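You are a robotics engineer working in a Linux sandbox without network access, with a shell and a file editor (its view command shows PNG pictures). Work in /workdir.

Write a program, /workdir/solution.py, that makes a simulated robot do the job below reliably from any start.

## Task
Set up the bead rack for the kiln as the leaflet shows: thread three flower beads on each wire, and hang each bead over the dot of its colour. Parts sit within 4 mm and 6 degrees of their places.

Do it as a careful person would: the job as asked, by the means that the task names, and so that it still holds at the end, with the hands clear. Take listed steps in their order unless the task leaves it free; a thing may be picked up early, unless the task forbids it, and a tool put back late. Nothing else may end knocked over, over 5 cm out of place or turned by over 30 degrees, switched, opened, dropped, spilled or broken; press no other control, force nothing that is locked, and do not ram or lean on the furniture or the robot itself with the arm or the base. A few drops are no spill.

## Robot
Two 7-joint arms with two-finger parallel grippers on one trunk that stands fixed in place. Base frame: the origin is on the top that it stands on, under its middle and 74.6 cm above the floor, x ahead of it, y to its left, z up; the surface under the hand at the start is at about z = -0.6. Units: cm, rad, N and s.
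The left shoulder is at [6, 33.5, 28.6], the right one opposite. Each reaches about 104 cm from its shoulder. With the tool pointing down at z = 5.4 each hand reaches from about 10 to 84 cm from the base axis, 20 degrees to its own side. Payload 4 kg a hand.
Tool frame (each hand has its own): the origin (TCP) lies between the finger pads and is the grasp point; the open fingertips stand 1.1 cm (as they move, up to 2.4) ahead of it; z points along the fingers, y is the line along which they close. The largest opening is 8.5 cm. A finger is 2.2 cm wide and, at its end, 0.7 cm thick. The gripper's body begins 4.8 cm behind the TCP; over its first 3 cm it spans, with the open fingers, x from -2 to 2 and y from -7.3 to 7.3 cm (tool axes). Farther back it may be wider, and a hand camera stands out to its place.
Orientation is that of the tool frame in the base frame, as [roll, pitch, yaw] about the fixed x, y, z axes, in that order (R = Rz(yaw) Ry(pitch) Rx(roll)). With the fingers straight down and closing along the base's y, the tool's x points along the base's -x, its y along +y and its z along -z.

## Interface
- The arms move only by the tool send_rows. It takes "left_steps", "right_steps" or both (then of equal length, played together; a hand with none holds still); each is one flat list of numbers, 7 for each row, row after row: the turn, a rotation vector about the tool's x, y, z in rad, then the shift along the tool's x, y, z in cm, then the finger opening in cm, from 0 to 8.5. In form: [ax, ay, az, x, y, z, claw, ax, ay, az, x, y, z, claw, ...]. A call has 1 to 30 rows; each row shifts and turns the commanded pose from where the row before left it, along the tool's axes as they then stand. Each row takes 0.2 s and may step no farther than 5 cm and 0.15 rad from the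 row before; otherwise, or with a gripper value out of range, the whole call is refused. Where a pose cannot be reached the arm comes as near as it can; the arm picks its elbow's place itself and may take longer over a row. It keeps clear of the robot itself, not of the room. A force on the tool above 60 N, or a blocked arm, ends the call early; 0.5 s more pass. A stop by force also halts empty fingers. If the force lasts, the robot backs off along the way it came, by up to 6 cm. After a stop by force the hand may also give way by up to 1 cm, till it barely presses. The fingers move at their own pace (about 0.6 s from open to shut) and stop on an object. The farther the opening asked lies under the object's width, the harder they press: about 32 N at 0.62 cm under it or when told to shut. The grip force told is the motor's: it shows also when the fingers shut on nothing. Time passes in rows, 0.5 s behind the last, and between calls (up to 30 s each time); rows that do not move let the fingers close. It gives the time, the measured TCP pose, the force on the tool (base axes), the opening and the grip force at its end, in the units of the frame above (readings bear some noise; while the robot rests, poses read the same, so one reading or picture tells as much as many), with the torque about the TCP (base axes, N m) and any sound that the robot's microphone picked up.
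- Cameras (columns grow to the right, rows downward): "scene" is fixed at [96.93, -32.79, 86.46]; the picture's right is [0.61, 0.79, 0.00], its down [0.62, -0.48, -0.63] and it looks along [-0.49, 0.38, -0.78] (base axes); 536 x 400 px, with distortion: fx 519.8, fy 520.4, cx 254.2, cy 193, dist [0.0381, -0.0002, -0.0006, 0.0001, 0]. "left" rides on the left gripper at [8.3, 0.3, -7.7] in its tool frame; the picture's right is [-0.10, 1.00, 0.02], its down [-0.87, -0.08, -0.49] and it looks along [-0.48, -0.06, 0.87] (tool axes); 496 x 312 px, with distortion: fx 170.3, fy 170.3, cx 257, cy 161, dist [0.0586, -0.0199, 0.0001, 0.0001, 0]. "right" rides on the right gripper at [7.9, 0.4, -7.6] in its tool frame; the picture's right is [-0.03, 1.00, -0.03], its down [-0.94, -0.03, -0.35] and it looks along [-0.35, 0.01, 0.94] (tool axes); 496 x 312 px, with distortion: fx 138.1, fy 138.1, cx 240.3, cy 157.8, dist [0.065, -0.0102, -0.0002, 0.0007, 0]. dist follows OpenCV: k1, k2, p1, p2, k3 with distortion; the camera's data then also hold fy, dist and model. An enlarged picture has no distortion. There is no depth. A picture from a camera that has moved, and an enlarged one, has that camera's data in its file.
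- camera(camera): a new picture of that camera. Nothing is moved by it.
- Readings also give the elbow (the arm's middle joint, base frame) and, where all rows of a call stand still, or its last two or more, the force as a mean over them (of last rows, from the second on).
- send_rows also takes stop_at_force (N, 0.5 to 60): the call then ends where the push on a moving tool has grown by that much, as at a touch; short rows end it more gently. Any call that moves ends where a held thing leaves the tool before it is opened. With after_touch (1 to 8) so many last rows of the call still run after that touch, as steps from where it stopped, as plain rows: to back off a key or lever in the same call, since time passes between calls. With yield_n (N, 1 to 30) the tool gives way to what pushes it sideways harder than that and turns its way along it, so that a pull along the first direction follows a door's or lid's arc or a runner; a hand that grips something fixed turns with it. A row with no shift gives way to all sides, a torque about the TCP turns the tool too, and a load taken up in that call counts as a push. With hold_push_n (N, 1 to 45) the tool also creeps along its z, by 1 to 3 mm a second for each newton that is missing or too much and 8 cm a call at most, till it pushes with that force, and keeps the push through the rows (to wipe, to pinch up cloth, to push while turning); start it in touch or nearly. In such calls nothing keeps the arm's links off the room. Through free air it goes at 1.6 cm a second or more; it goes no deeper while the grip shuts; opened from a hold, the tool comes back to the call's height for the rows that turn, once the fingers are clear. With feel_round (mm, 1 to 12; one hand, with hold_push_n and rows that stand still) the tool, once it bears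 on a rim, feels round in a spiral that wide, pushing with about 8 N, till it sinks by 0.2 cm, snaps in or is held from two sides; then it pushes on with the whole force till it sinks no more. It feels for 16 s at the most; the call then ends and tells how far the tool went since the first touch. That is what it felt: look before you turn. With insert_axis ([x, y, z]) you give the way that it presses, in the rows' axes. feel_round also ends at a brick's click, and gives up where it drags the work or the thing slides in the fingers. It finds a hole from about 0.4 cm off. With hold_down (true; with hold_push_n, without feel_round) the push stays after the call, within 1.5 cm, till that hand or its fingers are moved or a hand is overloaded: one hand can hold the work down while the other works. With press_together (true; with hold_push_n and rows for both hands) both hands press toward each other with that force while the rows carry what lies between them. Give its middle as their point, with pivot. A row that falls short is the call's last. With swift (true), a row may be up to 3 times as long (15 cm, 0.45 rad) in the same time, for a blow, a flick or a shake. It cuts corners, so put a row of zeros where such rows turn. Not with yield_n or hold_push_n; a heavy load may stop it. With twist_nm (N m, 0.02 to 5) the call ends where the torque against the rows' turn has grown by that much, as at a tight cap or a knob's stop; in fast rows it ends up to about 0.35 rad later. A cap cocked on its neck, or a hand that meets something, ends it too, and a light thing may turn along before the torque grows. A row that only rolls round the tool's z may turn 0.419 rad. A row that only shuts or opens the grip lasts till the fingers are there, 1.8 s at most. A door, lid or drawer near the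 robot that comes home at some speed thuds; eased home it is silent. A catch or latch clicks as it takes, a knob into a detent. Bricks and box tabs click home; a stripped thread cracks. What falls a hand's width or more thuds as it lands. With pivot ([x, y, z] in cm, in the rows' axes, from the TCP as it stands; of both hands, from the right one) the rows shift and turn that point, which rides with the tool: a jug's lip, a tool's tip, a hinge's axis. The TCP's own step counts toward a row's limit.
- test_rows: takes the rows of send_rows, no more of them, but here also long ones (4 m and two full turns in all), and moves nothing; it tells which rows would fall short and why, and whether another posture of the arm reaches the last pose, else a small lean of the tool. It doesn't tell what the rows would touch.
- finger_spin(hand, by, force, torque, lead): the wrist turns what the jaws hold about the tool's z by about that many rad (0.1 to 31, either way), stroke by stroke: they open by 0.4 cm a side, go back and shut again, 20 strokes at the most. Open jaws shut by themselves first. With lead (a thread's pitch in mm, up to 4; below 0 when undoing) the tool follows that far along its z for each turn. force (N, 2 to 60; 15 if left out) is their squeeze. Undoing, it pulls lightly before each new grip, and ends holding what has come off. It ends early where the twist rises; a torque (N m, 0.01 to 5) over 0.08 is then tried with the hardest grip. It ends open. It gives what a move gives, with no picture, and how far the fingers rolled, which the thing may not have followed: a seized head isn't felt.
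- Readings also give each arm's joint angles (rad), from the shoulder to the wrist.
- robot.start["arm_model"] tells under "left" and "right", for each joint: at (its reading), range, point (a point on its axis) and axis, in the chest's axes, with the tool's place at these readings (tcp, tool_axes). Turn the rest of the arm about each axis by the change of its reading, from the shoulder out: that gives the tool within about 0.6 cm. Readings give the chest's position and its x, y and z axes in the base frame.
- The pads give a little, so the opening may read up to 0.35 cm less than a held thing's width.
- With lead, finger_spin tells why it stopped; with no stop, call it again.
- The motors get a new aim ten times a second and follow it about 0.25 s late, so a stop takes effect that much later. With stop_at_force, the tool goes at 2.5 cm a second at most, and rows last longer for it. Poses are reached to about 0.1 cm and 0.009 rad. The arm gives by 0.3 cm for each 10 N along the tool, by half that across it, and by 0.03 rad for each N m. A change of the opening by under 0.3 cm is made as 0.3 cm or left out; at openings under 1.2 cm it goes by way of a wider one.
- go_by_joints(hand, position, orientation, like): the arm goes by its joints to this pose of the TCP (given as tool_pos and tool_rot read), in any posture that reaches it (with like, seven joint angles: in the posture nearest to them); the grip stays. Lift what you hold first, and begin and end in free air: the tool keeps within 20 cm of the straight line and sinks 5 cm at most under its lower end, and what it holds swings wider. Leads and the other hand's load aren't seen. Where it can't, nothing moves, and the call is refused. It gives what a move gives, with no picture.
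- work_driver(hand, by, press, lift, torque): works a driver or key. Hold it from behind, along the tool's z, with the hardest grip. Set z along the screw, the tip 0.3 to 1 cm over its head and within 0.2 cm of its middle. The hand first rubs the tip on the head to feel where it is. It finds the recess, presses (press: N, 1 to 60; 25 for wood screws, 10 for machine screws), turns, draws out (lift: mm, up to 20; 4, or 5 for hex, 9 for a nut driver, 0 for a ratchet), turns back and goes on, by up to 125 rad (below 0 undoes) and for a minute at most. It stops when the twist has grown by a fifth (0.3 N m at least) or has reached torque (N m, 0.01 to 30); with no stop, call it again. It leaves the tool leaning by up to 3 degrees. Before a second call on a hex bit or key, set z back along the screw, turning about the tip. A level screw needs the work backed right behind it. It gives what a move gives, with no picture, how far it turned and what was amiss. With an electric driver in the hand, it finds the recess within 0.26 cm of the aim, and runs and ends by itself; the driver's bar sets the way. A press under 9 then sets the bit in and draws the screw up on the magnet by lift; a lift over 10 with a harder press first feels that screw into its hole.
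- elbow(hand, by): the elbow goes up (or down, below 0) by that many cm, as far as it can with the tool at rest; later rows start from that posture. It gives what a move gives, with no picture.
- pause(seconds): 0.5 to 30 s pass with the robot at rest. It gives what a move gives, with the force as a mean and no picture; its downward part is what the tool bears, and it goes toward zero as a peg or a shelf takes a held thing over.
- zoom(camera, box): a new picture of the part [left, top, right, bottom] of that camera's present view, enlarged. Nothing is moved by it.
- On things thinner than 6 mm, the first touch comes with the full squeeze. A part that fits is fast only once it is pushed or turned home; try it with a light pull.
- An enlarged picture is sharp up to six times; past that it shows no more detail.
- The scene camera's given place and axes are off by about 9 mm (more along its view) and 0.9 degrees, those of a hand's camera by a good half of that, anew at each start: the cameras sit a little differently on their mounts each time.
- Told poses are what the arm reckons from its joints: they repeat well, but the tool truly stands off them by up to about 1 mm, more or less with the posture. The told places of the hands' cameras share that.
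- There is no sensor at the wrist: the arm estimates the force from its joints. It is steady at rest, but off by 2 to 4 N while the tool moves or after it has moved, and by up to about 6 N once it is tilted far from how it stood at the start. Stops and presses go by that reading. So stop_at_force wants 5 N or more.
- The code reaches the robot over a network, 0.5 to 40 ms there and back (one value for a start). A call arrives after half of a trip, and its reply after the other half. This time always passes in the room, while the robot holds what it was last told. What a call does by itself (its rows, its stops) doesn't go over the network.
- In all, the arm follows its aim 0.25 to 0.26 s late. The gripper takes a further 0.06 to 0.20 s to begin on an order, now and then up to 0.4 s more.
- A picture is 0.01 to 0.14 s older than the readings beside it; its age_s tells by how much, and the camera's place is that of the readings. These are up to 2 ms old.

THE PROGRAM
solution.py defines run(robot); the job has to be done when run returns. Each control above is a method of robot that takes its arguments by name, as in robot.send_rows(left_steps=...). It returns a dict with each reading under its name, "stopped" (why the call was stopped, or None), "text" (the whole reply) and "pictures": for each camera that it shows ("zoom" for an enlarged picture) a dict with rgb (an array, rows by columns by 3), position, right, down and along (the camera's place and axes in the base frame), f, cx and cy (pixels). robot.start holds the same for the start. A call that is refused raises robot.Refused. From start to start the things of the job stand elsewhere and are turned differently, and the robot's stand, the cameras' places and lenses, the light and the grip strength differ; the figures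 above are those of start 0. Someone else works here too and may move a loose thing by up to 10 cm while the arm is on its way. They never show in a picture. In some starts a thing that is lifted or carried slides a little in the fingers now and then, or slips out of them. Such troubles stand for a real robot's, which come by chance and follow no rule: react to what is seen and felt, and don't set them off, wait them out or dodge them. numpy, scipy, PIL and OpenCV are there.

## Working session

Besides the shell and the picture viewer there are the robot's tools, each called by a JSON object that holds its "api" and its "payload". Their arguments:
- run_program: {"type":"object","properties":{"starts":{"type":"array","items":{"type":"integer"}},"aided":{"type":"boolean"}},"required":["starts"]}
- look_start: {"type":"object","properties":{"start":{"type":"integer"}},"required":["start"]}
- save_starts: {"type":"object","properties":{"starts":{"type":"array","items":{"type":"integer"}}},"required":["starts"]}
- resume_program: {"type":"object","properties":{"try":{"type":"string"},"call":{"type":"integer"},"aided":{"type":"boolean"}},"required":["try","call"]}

Start 0 reads:
time: 0.0
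left_tool_pos: [43.31, 15.51, 27.25]
left_tool_rot: [-3.141, 0.0, 3.142]
left_ft_force: [0.0, 0.0, 0.0]
left_moment: [0.0, 0.0, 0.0]
left_opening: 8.51
left_grasp_force: 0.0
left_joint angles: [-0.066, 0.36, -0.693, 1.623, 0.241, 1.246, 2.47]
left_elbow: [20.4, 34.61, 68.1]
right_tool_pos: [41.86, -19.05, 27.15]
right_tool_rot: [3.14, 0.002, -3.141]
right_ft_force: [0.0, 0.0, 0.0]
right_moment: [0.0, 0.0, 0.0]
right_opening: 8.51
right_grasp_force: 0.1
right_joint angles: [-0.318, 0.349, -0.922, 1.703, 0.293, 1.234, 2.47]
right_elbow: [18.98, -38.11, 68.3]
chest position: [-0.0, 0.01, 28.57]
chest axes: [[1.0, -0.0003, 0.0], [0.0003, 1.0, 0.0], [0.0, 0.0, 1.0]]
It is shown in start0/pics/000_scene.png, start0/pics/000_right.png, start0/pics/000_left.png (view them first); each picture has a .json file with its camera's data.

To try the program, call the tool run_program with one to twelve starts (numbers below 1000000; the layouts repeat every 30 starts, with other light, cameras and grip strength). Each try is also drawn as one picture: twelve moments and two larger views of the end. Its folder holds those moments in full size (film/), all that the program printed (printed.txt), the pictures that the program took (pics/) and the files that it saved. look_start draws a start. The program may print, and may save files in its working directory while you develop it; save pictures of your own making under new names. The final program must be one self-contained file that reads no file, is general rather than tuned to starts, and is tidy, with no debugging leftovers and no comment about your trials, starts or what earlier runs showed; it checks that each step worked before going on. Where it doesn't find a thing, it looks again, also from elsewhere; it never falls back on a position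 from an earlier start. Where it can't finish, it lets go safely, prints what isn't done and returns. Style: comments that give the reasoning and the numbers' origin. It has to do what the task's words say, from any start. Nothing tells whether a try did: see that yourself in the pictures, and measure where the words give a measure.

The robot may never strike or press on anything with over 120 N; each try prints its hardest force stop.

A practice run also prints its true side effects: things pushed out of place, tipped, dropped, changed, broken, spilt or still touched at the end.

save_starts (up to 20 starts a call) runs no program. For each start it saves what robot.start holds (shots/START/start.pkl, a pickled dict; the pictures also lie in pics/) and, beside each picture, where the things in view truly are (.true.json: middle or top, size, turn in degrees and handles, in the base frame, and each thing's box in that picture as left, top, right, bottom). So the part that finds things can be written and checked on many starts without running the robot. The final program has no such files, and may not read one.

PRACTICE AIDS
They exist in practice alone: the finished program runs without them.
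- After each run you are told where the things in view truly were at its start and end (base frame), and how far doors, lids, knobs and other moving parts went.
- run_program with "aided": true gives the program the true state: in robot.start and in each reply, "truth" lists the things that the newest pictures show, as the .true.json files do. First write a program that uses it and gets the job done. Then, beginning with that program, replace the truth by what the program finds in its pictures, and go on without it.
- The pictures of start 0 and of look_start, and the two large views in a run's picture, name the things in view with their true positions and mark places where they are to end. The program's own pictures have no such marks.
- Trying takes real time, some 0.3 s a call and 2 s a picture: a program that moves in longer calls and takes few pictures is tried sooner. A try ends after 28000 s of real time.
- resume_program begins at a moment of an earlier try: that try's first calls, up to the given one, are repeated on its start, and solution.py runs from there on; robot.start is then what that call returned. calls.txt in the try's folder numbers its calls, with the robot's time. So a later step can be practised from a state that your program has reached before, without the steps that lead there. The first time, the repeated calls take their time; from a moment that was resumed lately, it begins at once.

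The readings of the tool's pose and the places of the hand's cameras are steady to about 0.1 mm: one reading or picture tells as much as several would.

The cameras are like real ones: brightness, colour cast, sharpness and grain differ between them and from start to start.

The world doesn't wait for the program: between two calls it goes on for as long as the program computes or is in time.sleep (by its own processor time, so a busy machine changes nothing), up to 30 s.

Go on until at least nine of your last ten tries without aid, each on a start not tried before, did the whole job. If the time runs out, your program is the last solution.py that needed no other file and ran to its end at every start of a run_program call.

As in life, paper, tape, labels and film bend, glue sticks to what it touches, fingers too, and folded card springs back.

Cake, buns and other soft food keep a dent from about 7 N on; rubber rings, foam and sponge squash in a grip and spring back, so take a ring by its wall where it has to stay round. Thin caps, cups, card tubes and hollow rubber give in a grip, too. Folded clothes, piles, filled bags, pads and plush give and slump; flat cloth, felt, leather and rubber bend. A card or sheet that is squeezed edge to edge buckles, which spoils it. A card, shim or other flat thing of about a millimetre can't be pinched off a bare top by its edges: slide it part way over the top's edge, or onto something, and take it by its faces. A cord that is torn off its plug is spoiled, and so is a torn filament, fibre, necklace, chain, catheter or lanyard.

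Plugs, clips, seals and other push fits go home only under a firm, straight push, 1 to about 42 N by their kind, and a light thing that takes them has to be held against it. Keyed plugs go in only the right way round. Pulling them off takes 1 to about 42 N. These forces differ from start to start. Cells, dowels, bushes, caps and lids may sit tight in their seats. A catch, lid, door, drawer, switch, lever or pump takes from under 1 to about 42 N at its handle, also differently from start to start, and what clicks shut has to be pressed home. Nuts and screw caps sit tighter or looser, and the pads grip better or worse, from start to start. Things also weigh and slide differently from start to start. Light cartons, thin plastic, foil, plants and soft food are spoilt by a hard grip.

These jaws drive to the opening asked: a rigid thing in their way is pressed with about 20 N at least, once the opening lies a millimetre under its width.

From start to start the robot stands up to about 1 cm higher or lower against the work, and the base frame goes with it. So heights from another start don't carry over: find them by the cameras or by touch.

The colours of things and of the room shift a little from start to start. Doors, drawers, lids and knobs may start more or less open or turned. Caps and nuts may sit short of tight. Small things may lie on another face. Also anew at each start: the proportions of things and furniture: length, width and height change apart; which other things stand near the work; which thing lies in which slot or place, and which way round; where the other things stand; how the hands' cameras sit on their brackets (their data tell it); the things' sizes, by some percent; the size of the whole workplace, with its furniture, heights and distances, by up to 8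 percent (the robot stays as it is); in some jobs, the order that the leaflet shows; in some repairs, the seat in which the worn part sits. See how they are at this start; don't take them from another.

```bash
cd /workdir; ls -laR . | head -50; cat start0/pics/*.json; nproc; python3 -V
```

```text
.:
total 16
drwxr-xr-x  4 agent agent 4096 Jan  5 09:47 .
drwxr-xr-x 22 root  root  4096 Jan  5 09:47 ..
drwxr-xr-x  2 agent agent 4096 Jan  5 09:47 pics
drwxr-xr-x  3 agent agent 4096 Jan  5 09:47 start0

./pics:
total 8
drwxr-xr-x 2 agent agent 4096 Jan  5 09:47 .
drwxr-xr-x 4 agent agent 4096 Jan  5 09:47 ..

./start0:
total 12
drwxr-xr-x 3 agent agent 4096 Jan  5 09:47 .
drwxr-xr-x 4 agent agent 4096 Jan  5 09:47 ..
drwxr-xr-x 2 agent agent 4096 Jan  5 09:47 pics

./start0/pics:
total 768
drwxr-xr-x 2 agent agent   4096 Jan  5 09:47 .
drwxr-xr-x 3 agent agent   4096 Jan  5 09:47 ..
-rw-r--r-- 1 agent agent    273 Jan  1  1970 000_left.json
-rw-r--r-- 1 agent agent 247791 Jan  1  1970 000_left.png
-rw-r--r-- 1 agent agent    272 Jan  1  1970 000_right.json
-rw-r--r-- 1 agent agent 198720 Jan  1  1970 000_right.png
-rw-r--r-- 1 agent agent    274 Jan  1  1970 000_scene.json
-rw-r--r-- 1 agent agent 315167 Jan  1  1970 000_scene.png
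{"position": [34.91, 15.74, 35.01], "right": [0.0949, 0.9954, -0.0158], "down": [0.8694, -0.0751, 0.4882], "along": [0.4848, -0.06, -0.8725], "f": 170.3, "cx": 257.0, "cy": 161.0, "fy": 170.3, "dist": [0.0586, -0.0199, 0.0001, 0.0001, 0], "model": "radial", "age_s": 0.033}{"position": [33.96, -18.57, 34.82], "right": [0.027, 0.9993, 0.0277], "down": [0.9342, -0.035, 0.3549], "along": [0.3557, 0.0164, -0.9345], "f": 138.1, "cx": 240.3, "cy": 157.8, "fy": 138.1, "dist": [0.065, -0.0102, -0.0002, 0.0007, 0], "model": "radial", "age_s": 0.033}{"position": [96.93, -32.79, 86.46], "right": [0.6136, 0.7896, 0.0], "down": [0.6155, -0.4783, -0.6264], "along": [-0.4946, 0.3844, -0.7795], "f": 519.8, "cx": 254.2, "cy": 193.0, "fy": 520.4, "dist": [0.0381, -0.0002, -0.0006, 0.0001, 0], "model": "radial", "age_s": 0.034}2
Python 3.13.15
```

View /workdir/start0/pics/000_scene.png

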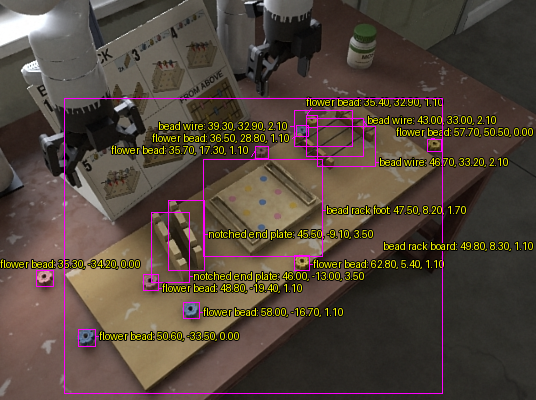

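View /workdir/start0/pics/000_right.png

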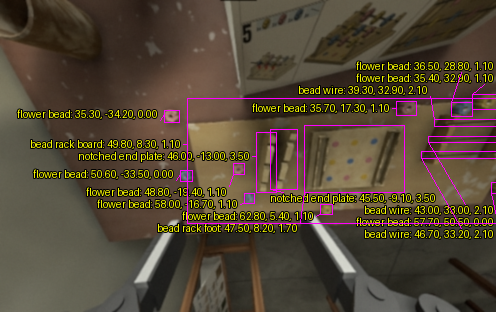

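View /workdir/start0/pics/000_left.png

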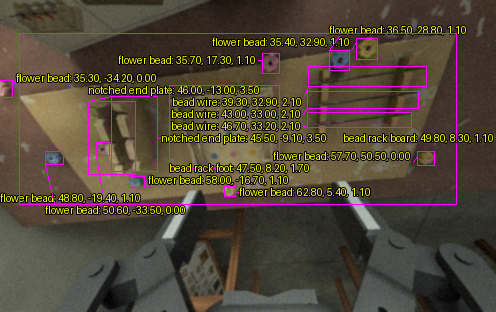

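{"api": "save_starts", "payload": {"starts": [0,1,2,3,4,5,6,7,8,9,10,11,12,13,14,15,16,17,18,19]}}

```text
shots/0: start.pkl, pics/000_scene.true.json, pics/000_right.true.json, pics/000_left.true.json
shots/1: start.pkl, pics/000_scene.true.json, pics/000_right.true.json, pics/000_left.true.json
shots/2: start.pkl, pics/000_scene.true.json, pics/000_right.true.json, pics/000_left.true.json
shots/3: start.pkl, pics/000_scene.true.json, pics/000_right.true.json, pics/000_left.true.json
shots/4: start.pkl, pics/000_scene.true.json, pics/000_right.true.json, pics/000_left.true.json
shots/5: start.pkl, pics/000_scene.true.json, pics/000_right.true.json, pics/000_left.true.json
shots/6: start.pkl, pics/000_scene.true.json, pics/000_right.true.json, pics/000_left.true.json
shots/7: start.pkl, pics/000_scene.true.json, pics/000_right.true.json, pics/000_left.true.json
shots/8: start.pkl, pics/000_scene.true.json, pics/000_right.true.json, pics/000_left.true.json
shots/9: start.pkl, pics/000_scene.true.json, pics/000_right.true.json, pics/000_left.true.json
shots/10: start.pkl, pics/000_scene.true.json, pics/000_right.true.json, pics/000_left.true.json
shots/11: start.pkl, pics/000_scene.true.json, pics/000_right.true.json, pics/000_left.true.json
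shots/12: start.pkl, pics/000_scene.true.json, pics/000_right.true.json, pics/000_left.true.json
shots/13: start.pkl, pics/000_scene.true.json, pics/000_right.true.json, pics/000_left.true.json
shots/14: start.pkl, pics/000_scene.true.json, pics/000_right.true.json, pics/000_left.true.json
shots/15: start.pkl, pics/000_scene.true.json, pics/000_right.true.json, pics/000_left.true.json
shots/16: start.pkl, pics/000_scene.true.json, pics/000_right.true.json, pics/000_left.true.json
shots/17: start.pkl, pics/000_scene.true.json, pics/000_right.true.json, pics/000_left.true.json
shots/18: start.pkl, pics/000_scene.true.json, pics/000_right.true.json, pics/000_left.true.json
shots/19: start.pkl, pics/000_scene.true.json, pics/000_right.true.json, pics/000_left.true.json
```

```bash
cd /workdir; ls -R shots | head -40; cat shots/0/pics/*scene.true.json
```

```text
shots:
0
1
10
11
12
13
14
15
16
17
18
19
2
3
4
5
6
7
8
9

shots/0:
pics
start.pkl

shots/0/pics:
000_left.json
000_left.png
000_left.true.json
000_right.json
000_right.png
000_right.true.json
000_scene.json
000_scene.png
000_scene.true.json

shots/1:
pics
start.pkl
{"time_s": 0.0, "things": [{"name": "notched end plate", "centre": [45.5, -9.1, 3.5], "size": [1.3, 13.0, 6.1], "yaw": -100.0, "tilt": 0, "foot_top_z": [0.5, 6.6], "box": [168, 200, 204, 270]}, {"name": "notched end plate", "centre": [46.0, -13.0, 3.5], "size": [1.3, 13.0, 6.1], "yaw": 82.0, "tilt": 0, "foot_top_z": [0.5, 6.6], "box": [151, 212, 189, 282]}, {"name": "bead wire", "centre": [39.3, 32.9, 2.1], "size": [18.5, 0.4, 0.4], "yaw": -88.0, "tilt": 15, "foot_top_z": [1.9, 2.4], "box": [294, 110, 352, 146]}, {"name": "flower bead", "centre": [48.8, -19.4, 1.1], "size": [2.7, 2.6, 1.3], "yaw": 166.0, "tilt": 0, "foot_top_z": [0.5, 1.8], "box": [143,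 274, 158, 290]}, {"name": "flower bead", "centre": [35.4, 32.9, 1.1], "size": [2.7, 2.6, 1.3], "yaw": 95.0, "tilt": 0, "foot_top_z": [0.5, 1.8], "box": [306, 115, 317, 127]}, {"name": "flower bead", "centre": [36.5, 28.8, 1.1], "size": [2.7, 2.6, 1.3], "yaw": -71.0, "tilt": 0, "foot_top_z": [0.5, 1.8], "box": [296, 125, 308, 136]}, {"name": "bead wire", "centre": [43.0, 33.0, 2.1], "size": [18.5, 0.4, 0.4], "yaw": -88.0, "tilt": 15, "foot_top_z": [1.9, 2.4], "box": [306, 118, 363, 156]}, {"name": "flower bead", "centre": [57.7, 50.5, 0.0], "size": [2.7, 2.6, 1.3], "yaw": -157.0, "tilt": 0, "foot_top_z": [-0.6, 0.7], "box": [427, 139, 441, 151]}, {"name": "flower bead", "centre": [50.6, -33.5, 0.0], "size": [2.7, 2.6, 1.3], "yaw": 95.0, "tilt": 0, "foot_top_z": [-0.6, 0.7], "box": [78, 329, 95, 346]}, {"name": "flower bead", "centre": [35.7, 17.3, 1.1], "size": [2.7, 2.6, 1.3], "yaw": -165.0, "tilt": 0, "foot_top_z": [0.5, 1.8], "box": [255, 146, 268, 158]}, {"name": "bead wire", "centre": [46.7, 33.2, 2.1], "size": [18.5, 0.4, 0.4], "yaw": -88.0, "tilt": 15, "foot_top_z": [1.9, 2.4], "box": [317, 126, 375, 166]}, {"name": "flower bead", "centre": [58.0, -16.7, 1.1], "size": [2.7, 2.6, 1.3], "yaw": -149.0, "tilt": 0, "foot_top_z": [0.5, 1.8], "box": [183, 302, 199, 318]}, {"name": "flower bead", "centre": [35.3, -34.2, 0.0], "size": [2.7, 2.6, 1.3], "yaw": 39.0, "tilt": 0, "foot_top_z": [-0.6, 0.7], "box": [36, 270, 53, 286]}, {"name": "flower bead", "centre": [62.8, 5.4, 1.1], "size": [2.7, 2.6, 1.3], "yaw": 177.0, "tilt": 0, "foot_top_z": [0.5, 1.8], "box": [294, 255, 309, 270]}, {"name": "bead rack foot", "centre": [47.5, 8.2, 1.7], "size": [19.4, 15.7, 2.4], "yaw": 92.0, "tilt": 0, "foot_top_z": [0.5, 2.9], "box": [203, 159, 322, 256]}, {"name": "bead rack board", "centre":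 [49.8, 8.3, 1.1], "size": [77.7, 27.8, 3.5], "yaw": 92.0, "tilt": 0, "foot_top_z": [-0.6, 2.9], "box": [64, 98, 442, 393]}]}
```

{"api": "save_starts", "payload": {"starts": [20,21,22,23,24,25,26,27,28,29,30,31,32,33,34,35,36,37,38,39]}}

```text
shots/20: start.pkl, pics/000_scene.true.json, pics/000_right.true.json, pics/000_left.true.json
shots/21: start.pkl, pics/000_scene.true.json, pics/000_right.true.json, pics/000_left.true.json
shots/22: start.pkl, pics/000_scene.true.json, pics/000_right.true.json, pics/000_left.true.json
shots/23: start.pkl, pics/000_scene.true.json, pics/000_right.true.json, pics/000_left.true.json
shots/24: start.pkl, pics/000_scene.true.json, pics/000_right.true.json, pics/000_left.true.json
shots/25: start.pkl, pics/000_scene.true.json, pics/000_right.true.json, pics/000_left.true.json
shots/26: start.pkl, pics/000_scene.true.json, pics/000_right.true.json, pics/000_left.true.json
shots/27: start.pkl, pics/000_scene.true.json, pics/000_right.true.json, pics/000_left.true.json
shots/28: start.pkl, pics/000_scene.true.json, pics/000_right.true.json, pics/000_left.true.json
shots/29: start.pkl, pics/000_scene.true.json, pics/000_right.true.json, pics/000_left.true.json
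shots/30: start.pkl, pics/000_scene.true.json, pics/000_right.true.json, pics/000_left.true.json
shots/31: start.pkl, pics/000_scene.true.json, pics/000_right.true.json, pics/000_left.true.json
shots/32: start.pkl, pics/000_scene.true.json, pics/000_right.true.json, pics/000_left.true.json
shots/33: start.pkl, pics/000_scene.true.json, pics/000_right.true.json, pics/000_left.true.json
shots/34: start.pkl, pics/000_scene.true.json, pics/000_right.true.json, pics/000_left.true.json
shots/35: start.pkl, pics/000_scene.true.json, pics/000_right.true.json, pics/000_left.true.json
shots/36: start.pkl, pics/000_scene.true.json, pics/000_right.true.json, pics/000_left.true.json
shots/37: start.pkl, pics/000_scene.true.json, pics/000_right.true.json, pics/000_left.true.json
shots/38: start.pkl, pics/000_scene.true.json, pics/000_right.true.json, pics/000_left.true.json
shots/39: start.pkl, pics/000_scene.true.json, pics/000_right.true.json, pics/000_left.true.json
```

```bash
cd /workdir; mkdir -p dev; cat > dev/m.py <<'E'
import pickle,json,numpy as np,cv2
s=pickle.load(open('shots/0/start.pkl','rb'))
for k,v in s.items():
    if k=='pictures':
        for c,p in v.items(): print(c,{a:(b if a!='rgb' else b.shape) for a,b in p.items()})
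    else: print(k,v)
for g in range(2):
    ims=[cv2.imread(f'shots/{i}/pics/000_scene.png') for i in range(g*9,g*9+9)]
    cv2.imwrite(f'dev/mont{g}.png',np.vstack([np.hstack(ims[r*3:r*3+3]) for r in range(3)]))
E
python3 dev/m.py
```

```text
stopped None
text time: 0.0
left_tool_pos: [43.31, 15.51, 27.25]
left_tool_rot: [-3.141, 0.0, 3.142]
left_ft_force: [0.0, 0.0, 0.0]
left_moment: [0.0, 0.0, 0.0]
left_opening: 8.51
left_grasp_force: 0.0
left_joint angles: [-0.066, 0.36, -0.693, 1.623, 0.241, 1.246, 2.47]
left_elbow: [20.4, 34.61, 68.1]
right_tool_pos: [41.86, -19.05, 27.15]
right_tool_rot: [3.14, 0.002, -3.141]
right_ft_force: [0.0, 0.0, 0.0]
right_moment: [0.0, 0.0, 0.0]
right_opening: 8.51
right_grasp_force: 0.1
right_joint angles: [-0.318, 0.349, -0.922, 1.703, 0.293, 1.234, 2.47]
right_elbow: [18.98, -38.11, 68.3]
chest position: [-0.0, 0.01, 28.57]
chest axes: [[1.0, -0.0003, 0.0], [0.0003, 1.0, 0.0], [0.0, 0.0, 1.0]]
time 0.0
left_tool_pos [43.31, 15.51, 27.25]
left_tool_rot [-3.141, 0.0, 3.142]
left_ft_force [0.0, 0.0, 0.0]
left_moment [0.0, 0.0, 0.0]
left_opening 8.51
left_grasp_force 0.0
left_joint angles [-0.066, 0.36, -0.693, 1.623, 0.241, 1.246, 2.47]
left_elbow [20.4, 34.61, 68.1]
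right_tool_pos [41.86, -19.05, 27.15]
right_tool_rot [3.14, 0.002, -3.141]
right_ft_force [0.0, 0.0, 0.0]
right_moment [0.0, 0.0, 0.0]
right_opening 8.51
right_grasp_force 0.1
right_joint angles [-0.318, 0.349, -0.922, 1.703, 0.293, 1.234, 2.47]
right_elbow [18.98, -38.11, 68.3]
chest position [-0.0, 0.01, 28.57]
chest axes [[1.0, -0.0003, 0.0], [0.0003, 1.0, 0.0], [0.0, 0.0, 1.0]]
scene {'position': array([ 96.93, -32.79,  86.46]), 'right': array([0.6136, 0.7896, 0.    ]), 'down': array([ 0.6155, -0.4783, -0.6264]), 'along': array([-0.4946,  0.3844, -0.7795]), 'f': 519.8, 'cx': 254.2, 'cy': 193.0, 'fy': 520.4, 'dist': array([ 0.0381, -0.0002, -0.0006,  0.0001,  0.    ]), 'model': 'radial', 'age_s': 0.034, 'rgb': (400, 536, 3)}
right {'position': array([ 33.96, -18.57,  34.82]), 'right': array([0.027 , 0.9993, 0.0277]), 'down': array([ 0.9342, -0.035 ,  0.3549]), 'along': array([ 0.3557,  0.0164, -0.9345]), 'f': 138.1, 'cx': 240.3, 'cy': 157.8, 'fy': 138.1, 'dist': array([ 0.065 , -0.0102, -0.0002,  0.0007,  0.    ]), 'model': 'radial', 'age_s': 0.033, 'rgb': (312, 496, 3)}
left {'position': array([34.91, 15.74, 35.01]), 'right': array([ 0.0949,  0.9954, -0.0158]), 'down': array([ 0.8694, -0.0751,  0.4882]), 'along': array([ 0.4848, -0.06  , -0.8725]), 'f': 170.3, 'cx': 257.0, 'cy': 161.0, 'fy': 170.3, 'dist': array([ 0.0586, -0.0199,  0.0001,  0.0001,  0.    ]), 'model': 'radial', 'age_s': 0.033, 'rgb': (312, 496, 3)}
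arm_model {'left': {'at': [-0.0658, 0.35989, -0.69272, 1.62333, 0.23998, 1.24564, 2.46894], 'range': [[-3.05433, 3.05433], [-2.19911, 2.19911], [-3.05433, 3.05433], [0.03491, 2.53073], [-3.05433, 3.05433], [-2.04204, 2.04204], [-3.05433, 3.05433]], 'point': [[6.0, 33.0, -12.83], [5.96, 33.54, 0.0], [13.31, 34.66, 19.69], [20.36, 34.63, 39.53], [35.46, 21.81, 33.01], [43.3, 15.55, 29.62], [43.29, 15.54, 12.88]], 'axis': [[0.0, 0.0, -1.0], [-0.0658, 0.9978, 0.0], [0.3514, 0.0232, 0.936], [0.5459, 0.8071, -0.2249], [0.7412, -0.5903, -0.3197], [0.6231, 0.7821, 0.0003], [0.0, 0.0005, -1.0]], 'slides': [False, False, False, False, False, False, False], 'tcp': [43.29, 15.55, -1.33], 'tool_axes': [[-1.0, 0.0001, 0.0], [0.0001, 1.0, 0.0005], [0.0, 0.0005, -1.0]]}, 'right': {'at': [-0.31748, 0.34907, -0.92118, 1.70344, 0.29269, 1.23342, 2.46929], 'range': [[-3.05433, 3.05433], [-2.19911, 2.19911], [-3.05433, 3.05433], [0.03491, 2.53073], [-3.05433, 3.05433], [-2.04204, 2.04204], [-3.05433, 3.05433]], 'point': [[6.0, -33.0, -12.83], [5.83, -33.51, 0.0], [12.47, -36.36, 19.77], [18.97, -38.09, 39.72], [34.03, -25.32, 33.03], [41.85, -19.08, 29.54], [41.86, -19.05, 12.79]], 'axis': [[0.0, 0.0, 1.0], [0.3122, 0.95, 0.0], [-0.3249, 0.1068, -0.9397], [-0.522, 0.8083, 0.2723], [-0.7387, -0.5881, 0.3294], [-0.6228, 0.7824, 0.0], [-0.0014, -0.001, 1.0]], 'slides': [False, False, False, False, False, False, False], 'tcp': [41.88, -19.03, -1.41], 'tool_axes': [[-1.0, 0.0, -0.0014], [0.0, 1.0, 0.001], [0.0014, 0.001, -1.0]]}}
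```

View /workdir/dev/mont0.png

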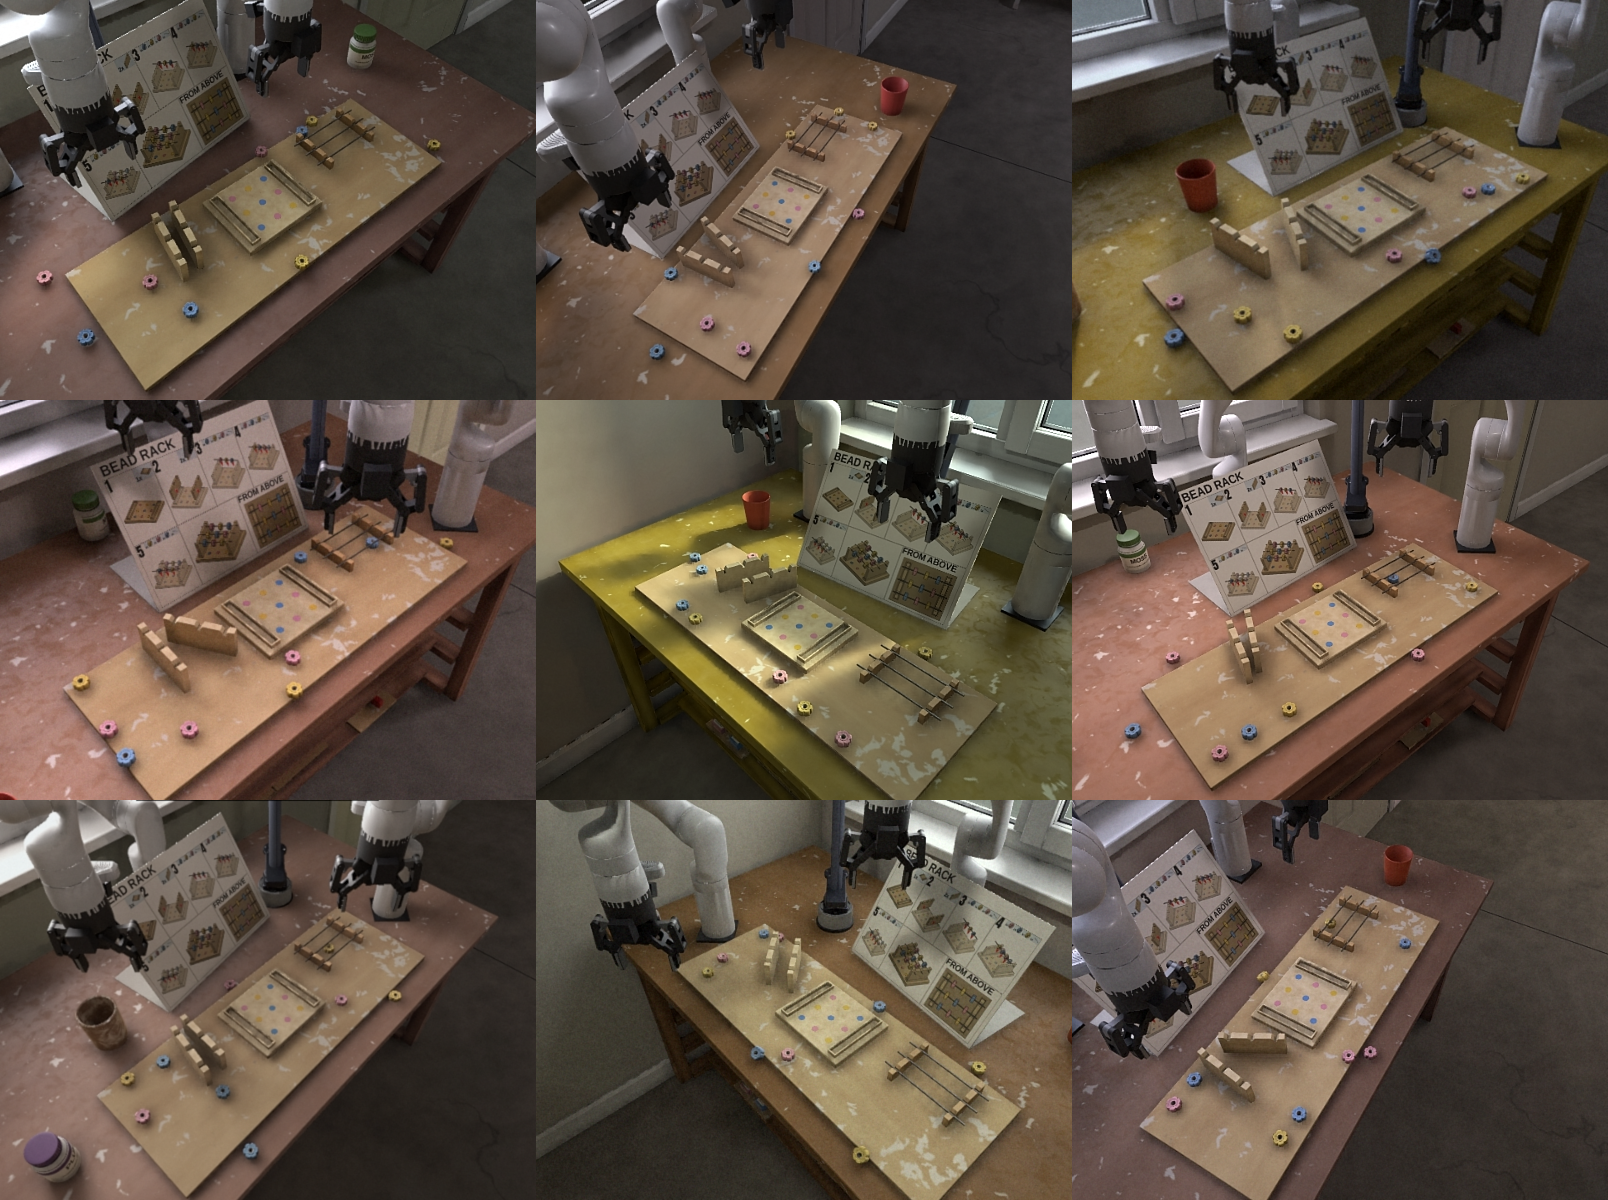

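```bash
cd /workdir; cat > dev/t.py <<'E'
import pickle,json,numpy as np,cv2
for i in range(40):
    s=pickle.load(open(f'shots/{i}/start.pkl','rb'))
    th={}
    for c in ['scene','left','right']:
        for t in json.load(open(f'shots/{i}/pics/000_{c}.true.json'))['things']:
            th[(t['name'],tuple(t.get('centre',t.get('top'))))]=t
    print('==',i,'L',s['left_tool_pos'],'R',s['right_tool_pos'],'cam',s['pictures']['scene']['position'],[ (s['pictures'][c]['f'],s['pictures'][c]['rgb'].shape[:2]) for c in ['scene','left','right']])
    for n in sorted(set(k[0] for k in th)):
        L=[t for k,t in th.items() if k[0]==n]
        print('  ',n[:14],L[0]['size'],' '.join(f"({t['centre'][0]},{t['centre'][1]},{t['centre'][2]}|{t['yaw']:.0f}"+(f" T{t['tilt']}" if t['tilt'] and 'wire' not in n else '')+")" for t in L))
E
python3 dev/t.py > dev/all.txt; head -78 dev/all.txt
cat > solution.py <<'E'
def run(robot):
    robot.zoom(camera='scene', box=[90,30,300,220])
    robot.zoom(camera='scene', box=[100,60,200,150])
    robot.zoom(camera='scene', box=[170,35,270,125])
    robot.zoom(camera='scene', box=[125,120,230,215])
    robot.zoom(camera='scene', box=[185,100,285,190])
    robot.zoom(camera='scene', box=[190,175,330,280])
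    robot.zoom(camera='scene', box=[275,135,385,210])
    robot.zoom(camera='scene', box=[130,200,240,290])
    robot.zoom(camera='scene', box=[130,295,230,370])
E
```

```text
== 0 L [43.31, 15.51, 27.25] R [41.86, -19.05, 27.15] cam [ 96.93 -32.79  86.46] [(519.8, (400, 536)), (170.3, (312, 496)), (138.1, (312, 496))]
   bead rack boar [77.7, 27.8, 3.5] (49.8,8.3,1.1|92)
   bead rack foot [19.4, 15.7, 2.4] (47.5,8.2,1.7|92)
   bead wire [18.5, 0.4, 0.4] (39.3,32.9,2.1|-88) (43.0,33.0,2.1|-88) (46.7,33.2,2.1|-88)
   flower bead [2.7, 2.6, 1.3] (48.8,-19.4,1.1|166) (35.4,32.9,1.1|95) (36.5,28.8,1.1|-71) (57.7,50.5,0.0|-157) (50.6,-33.5,0.0|95) (35.7,17.3,1.1|-165) (58.0,-16.7,1.1|-149) (35.3,-34.2,0.0|39) (62.8,5.4,1.1|177)
   notched end pl [1.3, 13.0, 6.1] (45.5,-9.1,3.5|-100) (46.0,-13.0,3.5|82)
== 1 L [41.59, 19.58, 33.81] R [47.04, -27.18, 32.93] cam [ 88.39 -52.59  86.44] [(447.7, (400, 536)), (139.8, (312, 496)), (123.6, (312, 496))]
   bead rack foot [19.8, 16.0, 2.4] (49.0,7.0,1.4|88)
   bead rack leaf [42.0, 19.3, 26.5] (22.6,2.7,12.4|89)
   bead wire [18.8, 0.4, 0.4] (42.6,32.7,1.9|-92) (46.3,32.5,1.9|-92) (50.1,32.4,1.9|-92)
   flower bead [2.7, 2.6, 1.3] (60.6,-28.4,0.9|-142) (58.4,44.0,0.9|-85) (64.6,-5.7,0.9|153) (46.9,45.7,0.9|6) (37.1,-21.2,0.9|-19) (67.2,13.3,-0.2|70) (45.3,-35.9,-0.2|-76) (51.1,-27.3,0.9|-3) (38.8,30.3,0.9|-101)
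   notched end pl [1.3, 13.2, 6.2] (43.7,-10.5,3.3|-109) (44.2,-17.4,3.3|-90)
== 2 L [36.8, 7.68, 32.53] R [47.66, -26.06, 25.58] cam [130.66   1.45  70.64] [(528.6, (400, 536)), (149.8, (312, 496)), (161.6, (312, 496))]
   bead rack foot [21.0, 17.0, 2.6] (45.4,-7.5,2.4|140)
   bead wire [20.0, 0.4, 0.4] (19.7,4.0,2.9|-40) (22.3,7.0,2.9|-40) (24.8,10.0,2.9|-40)
   flower bead [2.9, 2.8, 1.4] (74.1,-35.8,1.8|-33) (75.4,-23.7,1.8|-129) (56.3,7.2,1.4|16 T41) (28.7,26.7,1.8|-123) (80.4,-33.5,0.6|86) (57.7,0.1,1.8|142) (33.7,18.9,1.8|-9) (35.5,14.8,1.8|-167) (78.0,-14.6,1.8|5)
   grog cup [8.0, 7.8, 9.0] (44.7,-42.1,4.4|134)
   notched end pl [1.4, 14.0, 6.6] (56.9,-18.9,4.4|117) (62.3,-27.8,4.4|-31)
== 3 L [53.96, 6.3, 31.47] R [37.86, -26.04, 33.14] cam [116.12  -1.95  77.53] [(548.0, (400, 536)), (161.6, (312, 496)), (133.4, (312, 496))]
   bead rack foot [20.2, 16.4, 2.5] (41.4,-6.0,2.0|137)
   bead rack leaf [42.0, 19.3, 26.5] (21.2,-22.2,12.8|137)
   bead wire [19.2, 0.4, 0.4] (17.2,6.1,2.5|137) (19.8,9.0,2.5|-43) (22.4,11.8,2.5|-43)
   flower bead [2.8, 2.7, 1.3] (70.8,-31.7,1.4|0) (17.0,30.2,0.3|24) (25.6,-2.4,1.4|90) (62.0,-39.0,1.4|-84) (19.4,13.3,1.4|144) (53.8,-2.8,1.4|109) (75.6,-27.6,1.4|113) (70.0,-18.7,1.4|-63) (61.0,-2.2,1.4|43)
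   notched end pl [1.3, 13.5, 6.4] (51.8,-19.6,3.9|168) (57.4,-25.3,3.9|135)
== 4 L [42.13, 18.42, 31.15] R [42.16, -18.41, 33.21] cam [101.87  52.77  68.7 ] [(476.5, (400, 536)), (150.3, (312, 496)), (154.4, (312, 496))]
   bead rack boar [80.2, 28.6, 3.6] (51.0,-0.3,1.1|88)
   bead rack foot [20.0, 16.2, 2.5] (48.6,-0.2,1.6|88)
   bead wire [19.1, 0.4, 0.4] (41.8,25.8,2.1|-92) (45.6,25.7,2.1|-92) (49.5,25.6,2.1|-92)
   flower bead [2.8, 2.6, 1.3] (36.7,-28.4,1.1|149) (35.4,23.2,-0.1|-102) (47.0,-39.4,1.1|-147) (63.5,15.4,1.1|-23) (49.2,-33.6,1.1|-173) (63.7,24.6,1.1|-73) (60.9,-25.5,1.1|-75) (61.2,6.6,1.1|93) (61.8,-19.4,1.1|45)
   notched end pl [1.3, 13.4, 6.3] (43.6,-14.3,3.5|72) (45.1,-22.2,3.5|-107)
== 5 L [36.28, 10.04, 34.55] R [49.03, -37.43, 28.64] cam [125.65   2.64  75.77] [(491.6, (400, 536)), (156.5, (312, 496)), (180.8, (312, 496))]
   bead rack boar [79.1, 28.3, 3.6] (46.0,-2.7,1.0|134)
   bead rack foot [19.8, 16.0, 2.4] (44.3,-4.3,1.5|134)
   bead wire [18.8, 0.4, 0.4] (21.4,9.0,2.0|-46) (24.1,11.6,2.0|-46) (26.8,14.2,2.0|-46)
   flower bead [2.7, 2.6, 1.3] (77.4,-21.4,1.0|176) (28.7,29.1,1.0|-74) (72.8,-17.1,1.0|-131) (67.5,-10.5,1.0|104) (26.2,10.1,1.0|-86) (51.1,14.8,-0.2|169) (72.9,-38.9,-0.2|-2) (54.4,-37.3,-0.2|-33) (29.2,-8.6,-0.2|63)
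   notched end pl [1.3, 13.2, 6.2] (51.9,-20.1,3.4|109) (55.2,-22.4,3.4|118)
== 6 L [42.89, 16.52, 32.49] R [52.93, -29.1, 27.72] cam [102.5   -0.78  81.98] [(424.5, (400, 536)), (167.4, (312, 496)), (124.9, (312, 496))]
   bead rack foot [20.3, 16.4, 2.5] (43.9,-0.9,2.2|137)
   bead wire [19.3, 0.4, 0.4] (19.7,11.5,2.7|-43) (22.3,14.3,2.7|137) (25.0,17.1,2.7|-43)
   brush pot [8.6, 8.4, 10.0] (49.8,-38.4,4.8|-19)
   flower bead [2.8, 2.7, 1.4] (70.1,-26.8,1.6|-18) (39.1,29.2,0.5|-150) (57.7,-24.6,1.6|17) (23.7,14.1,1.6|154) (64.9,-11.1,1.6|107) (35.2,-11.4,0.5|-173) (76.8,-5.0,0.5|-175) (41.1,15.7,1.6|-69) (61.9,-31.5,1.6|163)
   notched end pl [1.4, 13.5, 6.4] (54.3,-15.9,4.1|-46) (57.6,-18.2,4.1|-52)
== 7 L [36.88, 7.42, 34.15] R [49.91, -33.52, 24.43] cam [111.82  -1.59  76.47] [(455.0, (400, 536)), (156.6, (312, 496)), (189.3, (312, 496))]
   bead rack foot [20.5, 16.6, 2.5] (41.0,-0.6,1.6|44)
   bead rack leaf [42.0, 19.3, 26.5] (24.4,24.9,12.4|37)
   bead wire [19.5, 0.4, 0.4] (54.6,23.3,2.1|-136) (57.3,20.5,2.1|-136) (60.1,17.7,2.1|-136)
   flower bead [2.8, 2.7, 1.4] (10.5,-15.5,1.0|-2) (72.8,5.3,0.6|17 T41) (50.7,-16.1,0.5|75 T37) (52.3,30.6,-0.2|58) (9.1,-19.7,1.0|-19) (51.3,-9.5,1.0|-12) (36.2,10.8,1.0|130) (19.9,-29.2,1.0|-175) (25.9,-31.8,1.0|-118)
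   notched end pl [1.4, 13.7, 6.4] (25.0,-9.9,3.6|86) (22.3,-15.8,3.6|-93)
== 8 L [43.25, 15.71, 31.88] R [46.23, -28.61, 26.57] cam [ 88.   -46.12  86.32] [(448.2, (400, 536)), (145.2, (312, 496)), (153.1, (312, 496))]
   bead rack boar [81.9, 29.3, 3.7] (53.5,1.8,0.9|91)
   bead rack foot [20.5, 16.6, 2.5] (51.1,1.7,1.5|91)
   bead wire [19.5, 0.4, 0.4] (43.1,28.0,2.0|91) (47.0,28.0,2.0|-89) (50.9,28.1,2.0|-89)
   flower bead [2.8, 2.7, 1.4] (42.5,-32.8,0.9|-88) (64.5,-27.9,0.9|-16) (42.4,-26.8,0.9|73) (43.0,26.3,0.9|-51) (63.4,29.9,0.9|7) (70.5,-2.3,-0.2|-27) (65.1,-22.2,0.9|151) (67.1,-6.1,0.9|135) (38.0,2.6,0.5|-44 T36)
   notched end pl [1.4, 13.7, 6.4] (48.8,-14.8,3.5|119) (48.6,-23.5,3.5|-97)
== 9 L [48.7, 24.1, 33.32] R [42.21, -18.31, 33.26] cam [ 92.56 -52.2   84.45] [(394.5, (400, 536)), (134.1, (312, 496)), (149.6, (312, 496))]
   bead rack boar [78.7, 28.1, 3.6] (48.8,4.8,0.8|94)
   bead rack foot [19.7, 15.9, 2.4] (46.4,4.6,1.4|94)
   bead wire [18.7, 0.4, 0.4] (37.2,29.3,1.8|-86) (41.0,29.6,1.8|-86) (44.7,29.9,1.8|-86)
   flower bead [2.7, 2.6, 1.3] (61.2,-7.9,0.8|9) (49.0,43.2,0.8|71) (62.2,0.2,0.8|100) (59.1,32.6,0.8|-136) (47.0,-40.5,-0.3|-94) (49.2,27.8,0.8|-168) (62.9,-32.4,0.8|90) (59.5,-43.1,-0.3|78) (47.0,-31.5,0.8|-9)
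   notched end pl [1.3, 13.1, 6.2] (45.5,-11.7,3.2|-102) (44.7,-20.7,3.2|-72)
== 10 L [43.48, 15.0, 30.46] R [49.89, -33.52, 24.41] cam [ 92.03 -52.63  77.21] [(411.0, (400, 536)), (205.3, (312, 496)), (195.7, (312, 496))]
   bead rack leaf [42.0, 19.3, 26.5] (24.0,19.0,12.5|89)
   bead wire [19.3, 0.4, 0.4] (42.2,34.2,2.1|89) (46.0,34.1,2.1|90) (49.9,34.1,2.1|-91)
   flower bead [2.8, 2.7, 1.4] (52.9,-19.0,1.1|8) (68.4,44.6,-0.1|-92) (63.9,25.0,1.1|157) (41.4,33.6,1.1|158) (43.7,-34.6,-0.1|-109) (40.8,20.9,1.1|-93) (66.9,-28.4,0.6|-157 T40) (54.8,-35.1,-0.1|-7) (65.1,-6.6,1.1|-172)
   grog cup [8.0, 7.8, 9.0] (40.9,-52.7,3.8|28)
   notched end pl [1.4, 13.5, 6.4] (46.4,-6.4,3.6|-88) (46.8,-14.6,3.6|87)
== 11 L [45.05, 9.15, 30.33] R [52.84, -35.68, 25.76] cam [98.   47.73 79.73] [(447.2, (400, 536)), (135.7, (312, 496)), (182.0, (312, 496))]
   bead rack boar [79.1, 28.2, 3.6] (46.8,1.3,1.6|87)
   bead rack foot [19.8, 16.0, 2.4] (44.4,1.5,2.2|87)
   bead wire [18.8, 0.4, 0.4] (38.2,27.2,2.6|-93) (41.9,27.0,2.6|-93) (45.7,26.8,2.6|-93)
   flower bead [2.7, 2.6, 1.3] (34.1,-24.1,1.6|153) (33.6,-32.6,1.6|-143) (60.2,36.5,1.6|43) (52.2,13.9,1.6|3) (60.1,29.1,1.6|162) (57.2,-12.0,1.6|-19) (45.4,-36.6,1.6|169) (44.0,-32.2,1.6|42) (56.5,-7.7,1.6|170)
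   notched end pl [1.3, 13.2, 6.2] (37.8,-14.8,4.0|-134) (38.4,-20.5,4.0|57)
== 12 L [54.19, 3.16, 30.0] R [51.43, -45.32, 24.23] cam [103.26  50.59  67.37] [(491.6, (400, 536)), (137.5, (312, 496)), (167.9, (312, 496))]
   bead rack boar [82.2, 29.4, 3.7] (49.0,-2.8,0.9|87)
   bead rack foot [20.5, 16.6, 2.5] (46.6,-2.7,1.5|87)
   bead wire [19.6, 0.4, 0.4] (40.0,24.1,2.0|-93) (43.9,23.5,2.0|-92) (47.8,23.7,2.0|-93)
   flower bead [2.8, 2.7, 1.4] (31.2,-31.7,-0.3|99) (66.1,21.6,0.3|-86 T28) (63.9,-21.2,0.4|89 T33) (55.3,31.7,0.9|163) (55.2,-47.8,-0.3|-105) (55.7,10.4,0.9|-105) (40.7,-42.9,0.9|117) (31.6,-41.3,0.4|-44 T33) (36.5,19.4,0.9|-132)
   notched end pl [1.4, 13.7, 6.5] (40.1,-19.9,3.4|133) (42.9,-27.3,3.4|112)
```

{"api": "run_program", "payload": {"starts": [5]}}

```text
start 5: the program ran to its end; ended at 0 s after 9 calls; force stops 0; side effects: none; picture: runs/003_start5/film.png
truly, at the start (base frame, cm): notched end plate middle [51.9, -20.1, 3.4], turned 109.0 degrees; notched end plate middle [55.2, -22.4, 3.4], turned 118.0 degrees; bead wire middle [21.4, 9.0, 2.0], turned -46.0 degrees; flower bead middle [77.4, -21.4, 1.0], turned 176.0 degrees; flower bead middle [28.7, 29.1, 1.0], turned -74.0 degrees; flower bead middle [72.8, -17.1, 1.0], turned -131.0 degrees; bead wire middle [24.1, 11.6, 2.0], turned -46.0 degrees; flower bead middle [67.5, -10.5, 1.0], turned 104.0 degrees; flower bead middle [26.2, 10.1, 1.0], turned -86.0 degrees; flower bead middle [51.1, 14.8, -0.2], turned 169.0 degrees; bead wire middle [26.8, 14.2, 2.0], turned -46.0 degrees; flower bead middle [72.9, -38.9, -0.2], turned -2.0 degrees; flower bead middle [54.4, -37.3, -0.2], turned -33.0 degrees; flower bead middle [29.2, -8.6, -0.2], turned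 63.0 degrees; bead rack foot middle [44.3, -4.3, 1.5], turned 134.0 degrees; bead rack board middle [46.0, -2.7, 1.0], turned 134.0 degrees
truly, at the end (base frame, cm): notched end plate middle [51.9, -20.1, 3.4], turned 109.0 degrees; notched end plate middle [55.2, -22.4, 3.4], turned 118.0 degrees; bead wire middle [21.4, 9.0, 2.0], turned -46.0 degrees; flower bead middle [77.4, -21.4, 1.0], turned 176.0 degrees; flower bead middle [28.7, 29.1, 1.0], turned -74.0 degrees; flower bead middle [72.8, -17.1, 1.0], turned -131.0 degrees; bead wire middle [24.1, 11.6, 2.0], turned -46.0 degrees; flower bead middle [67.5, -10.5, 1.0], turned 104.0 degrees; flower bead middle [26.2, 10.1, 1.0], turned -86.0 degrees; flower bead middle [51.1, 14.8, -0.2], turned 169.0 degrees; bead wire middle [26.8, 14.2, 2.0], turned -46.0 degrees; flower bead middle [72.9, -38.9, -0.2], turned -2.0 degrees; flower bead middle [54.4, -37.3, -0.2], turned -33.0 degrees; flower bead middle [29.2, -8.6, -0.2], turned 63.0 degrees; bead rack foot middle [44.3, -4.3, 1.5], turned 134.0 degrees; bead rack board middle [46.0, -2.7, 1.0], turned 134.0 degrees
```

```bash
cd /workdir; ls -R runs/003_start5 | head -50; cat runs/003_start5/calls.txt; cat runs/003_start5/pics/001*.json; python3 -c "
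import cv2,glob,numpy as np
fs=sorted(glob.glob('runs/003_start5/pics/*zoom*.png'))
ims=[cv2.imread(f) for f in fs]
print([i.shape for i in ims])
def pad(i):
    o=np.zeros((540,540,3),np.uint8); h,w=i.shape[:2]; s=min(540/h,540/w,1); i=cv2.resize(i,None,fx=s,fy=s,interpolation=cv2.INTER_AREA); o[:i.shape[0],:i.shape[1]]=i; return o
ims=[pad(i) for i in ims]
cv2.imwrite('dev/v.png',np.vstack([np.hstack(ims[r*3:r*3+3]) for r in range(3)]))
"
```

```text
runs/003_start5:
calls.txt
film
film.png
pics
printed.txt
solution.py

runs/003_start5/film:
00_0s.png
01_0s.png
02_0s.png
03_0s.png
04_0s.png
05_0s.png
06_0s.png
07_0s.png
08_0s.png
09_0s.png
10_0s.png
11_0s.png

runs/003_start5/pics:
000_left.json
000_left.png
000_right.json
000_right.png
000_scene.json
000_scene.png
001_zoom.json
001_zoom.png
002_zoom.json
002_zoom.png
003_zoom.json
003_zoom.png
004_zoom.json
004_zoom.png
005_zoom.json
005_zoom.png
006_zoom.json
006_zoom.png
007_zoom.json
007_zoom.png
008_zoom.json
008_zoom.png
009_zoom.json
009_zoom.png
1 0.0 s zoom
2 0.1 s zoom
3 0.1 s zoom
4 0.1 s zoom
5 0.1 s zoom
6 0.2 s zoom
7 0.2 s zoom
8 0.2 s zoom
9 0.3 s zoom
{"position": [125.65, 2.64, 75.77], "right": [-0.0511, 0.9987, 0.0], "down": [0.6595, 0.0337, -0.7509], "along": [-0.7499, -0.0384, -0.6604], "f": 1028.8, "cx": 410.5, "cy": 363.3, "age_s": 0.064}[(396, 536, 3), (396, 536, 3), (396, 536, 3), (396, 536, 3), (396, 536, 3), (396, 536, 3), (396, 536, 3), (396, 536, 3), (396, 536, 3)]
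```

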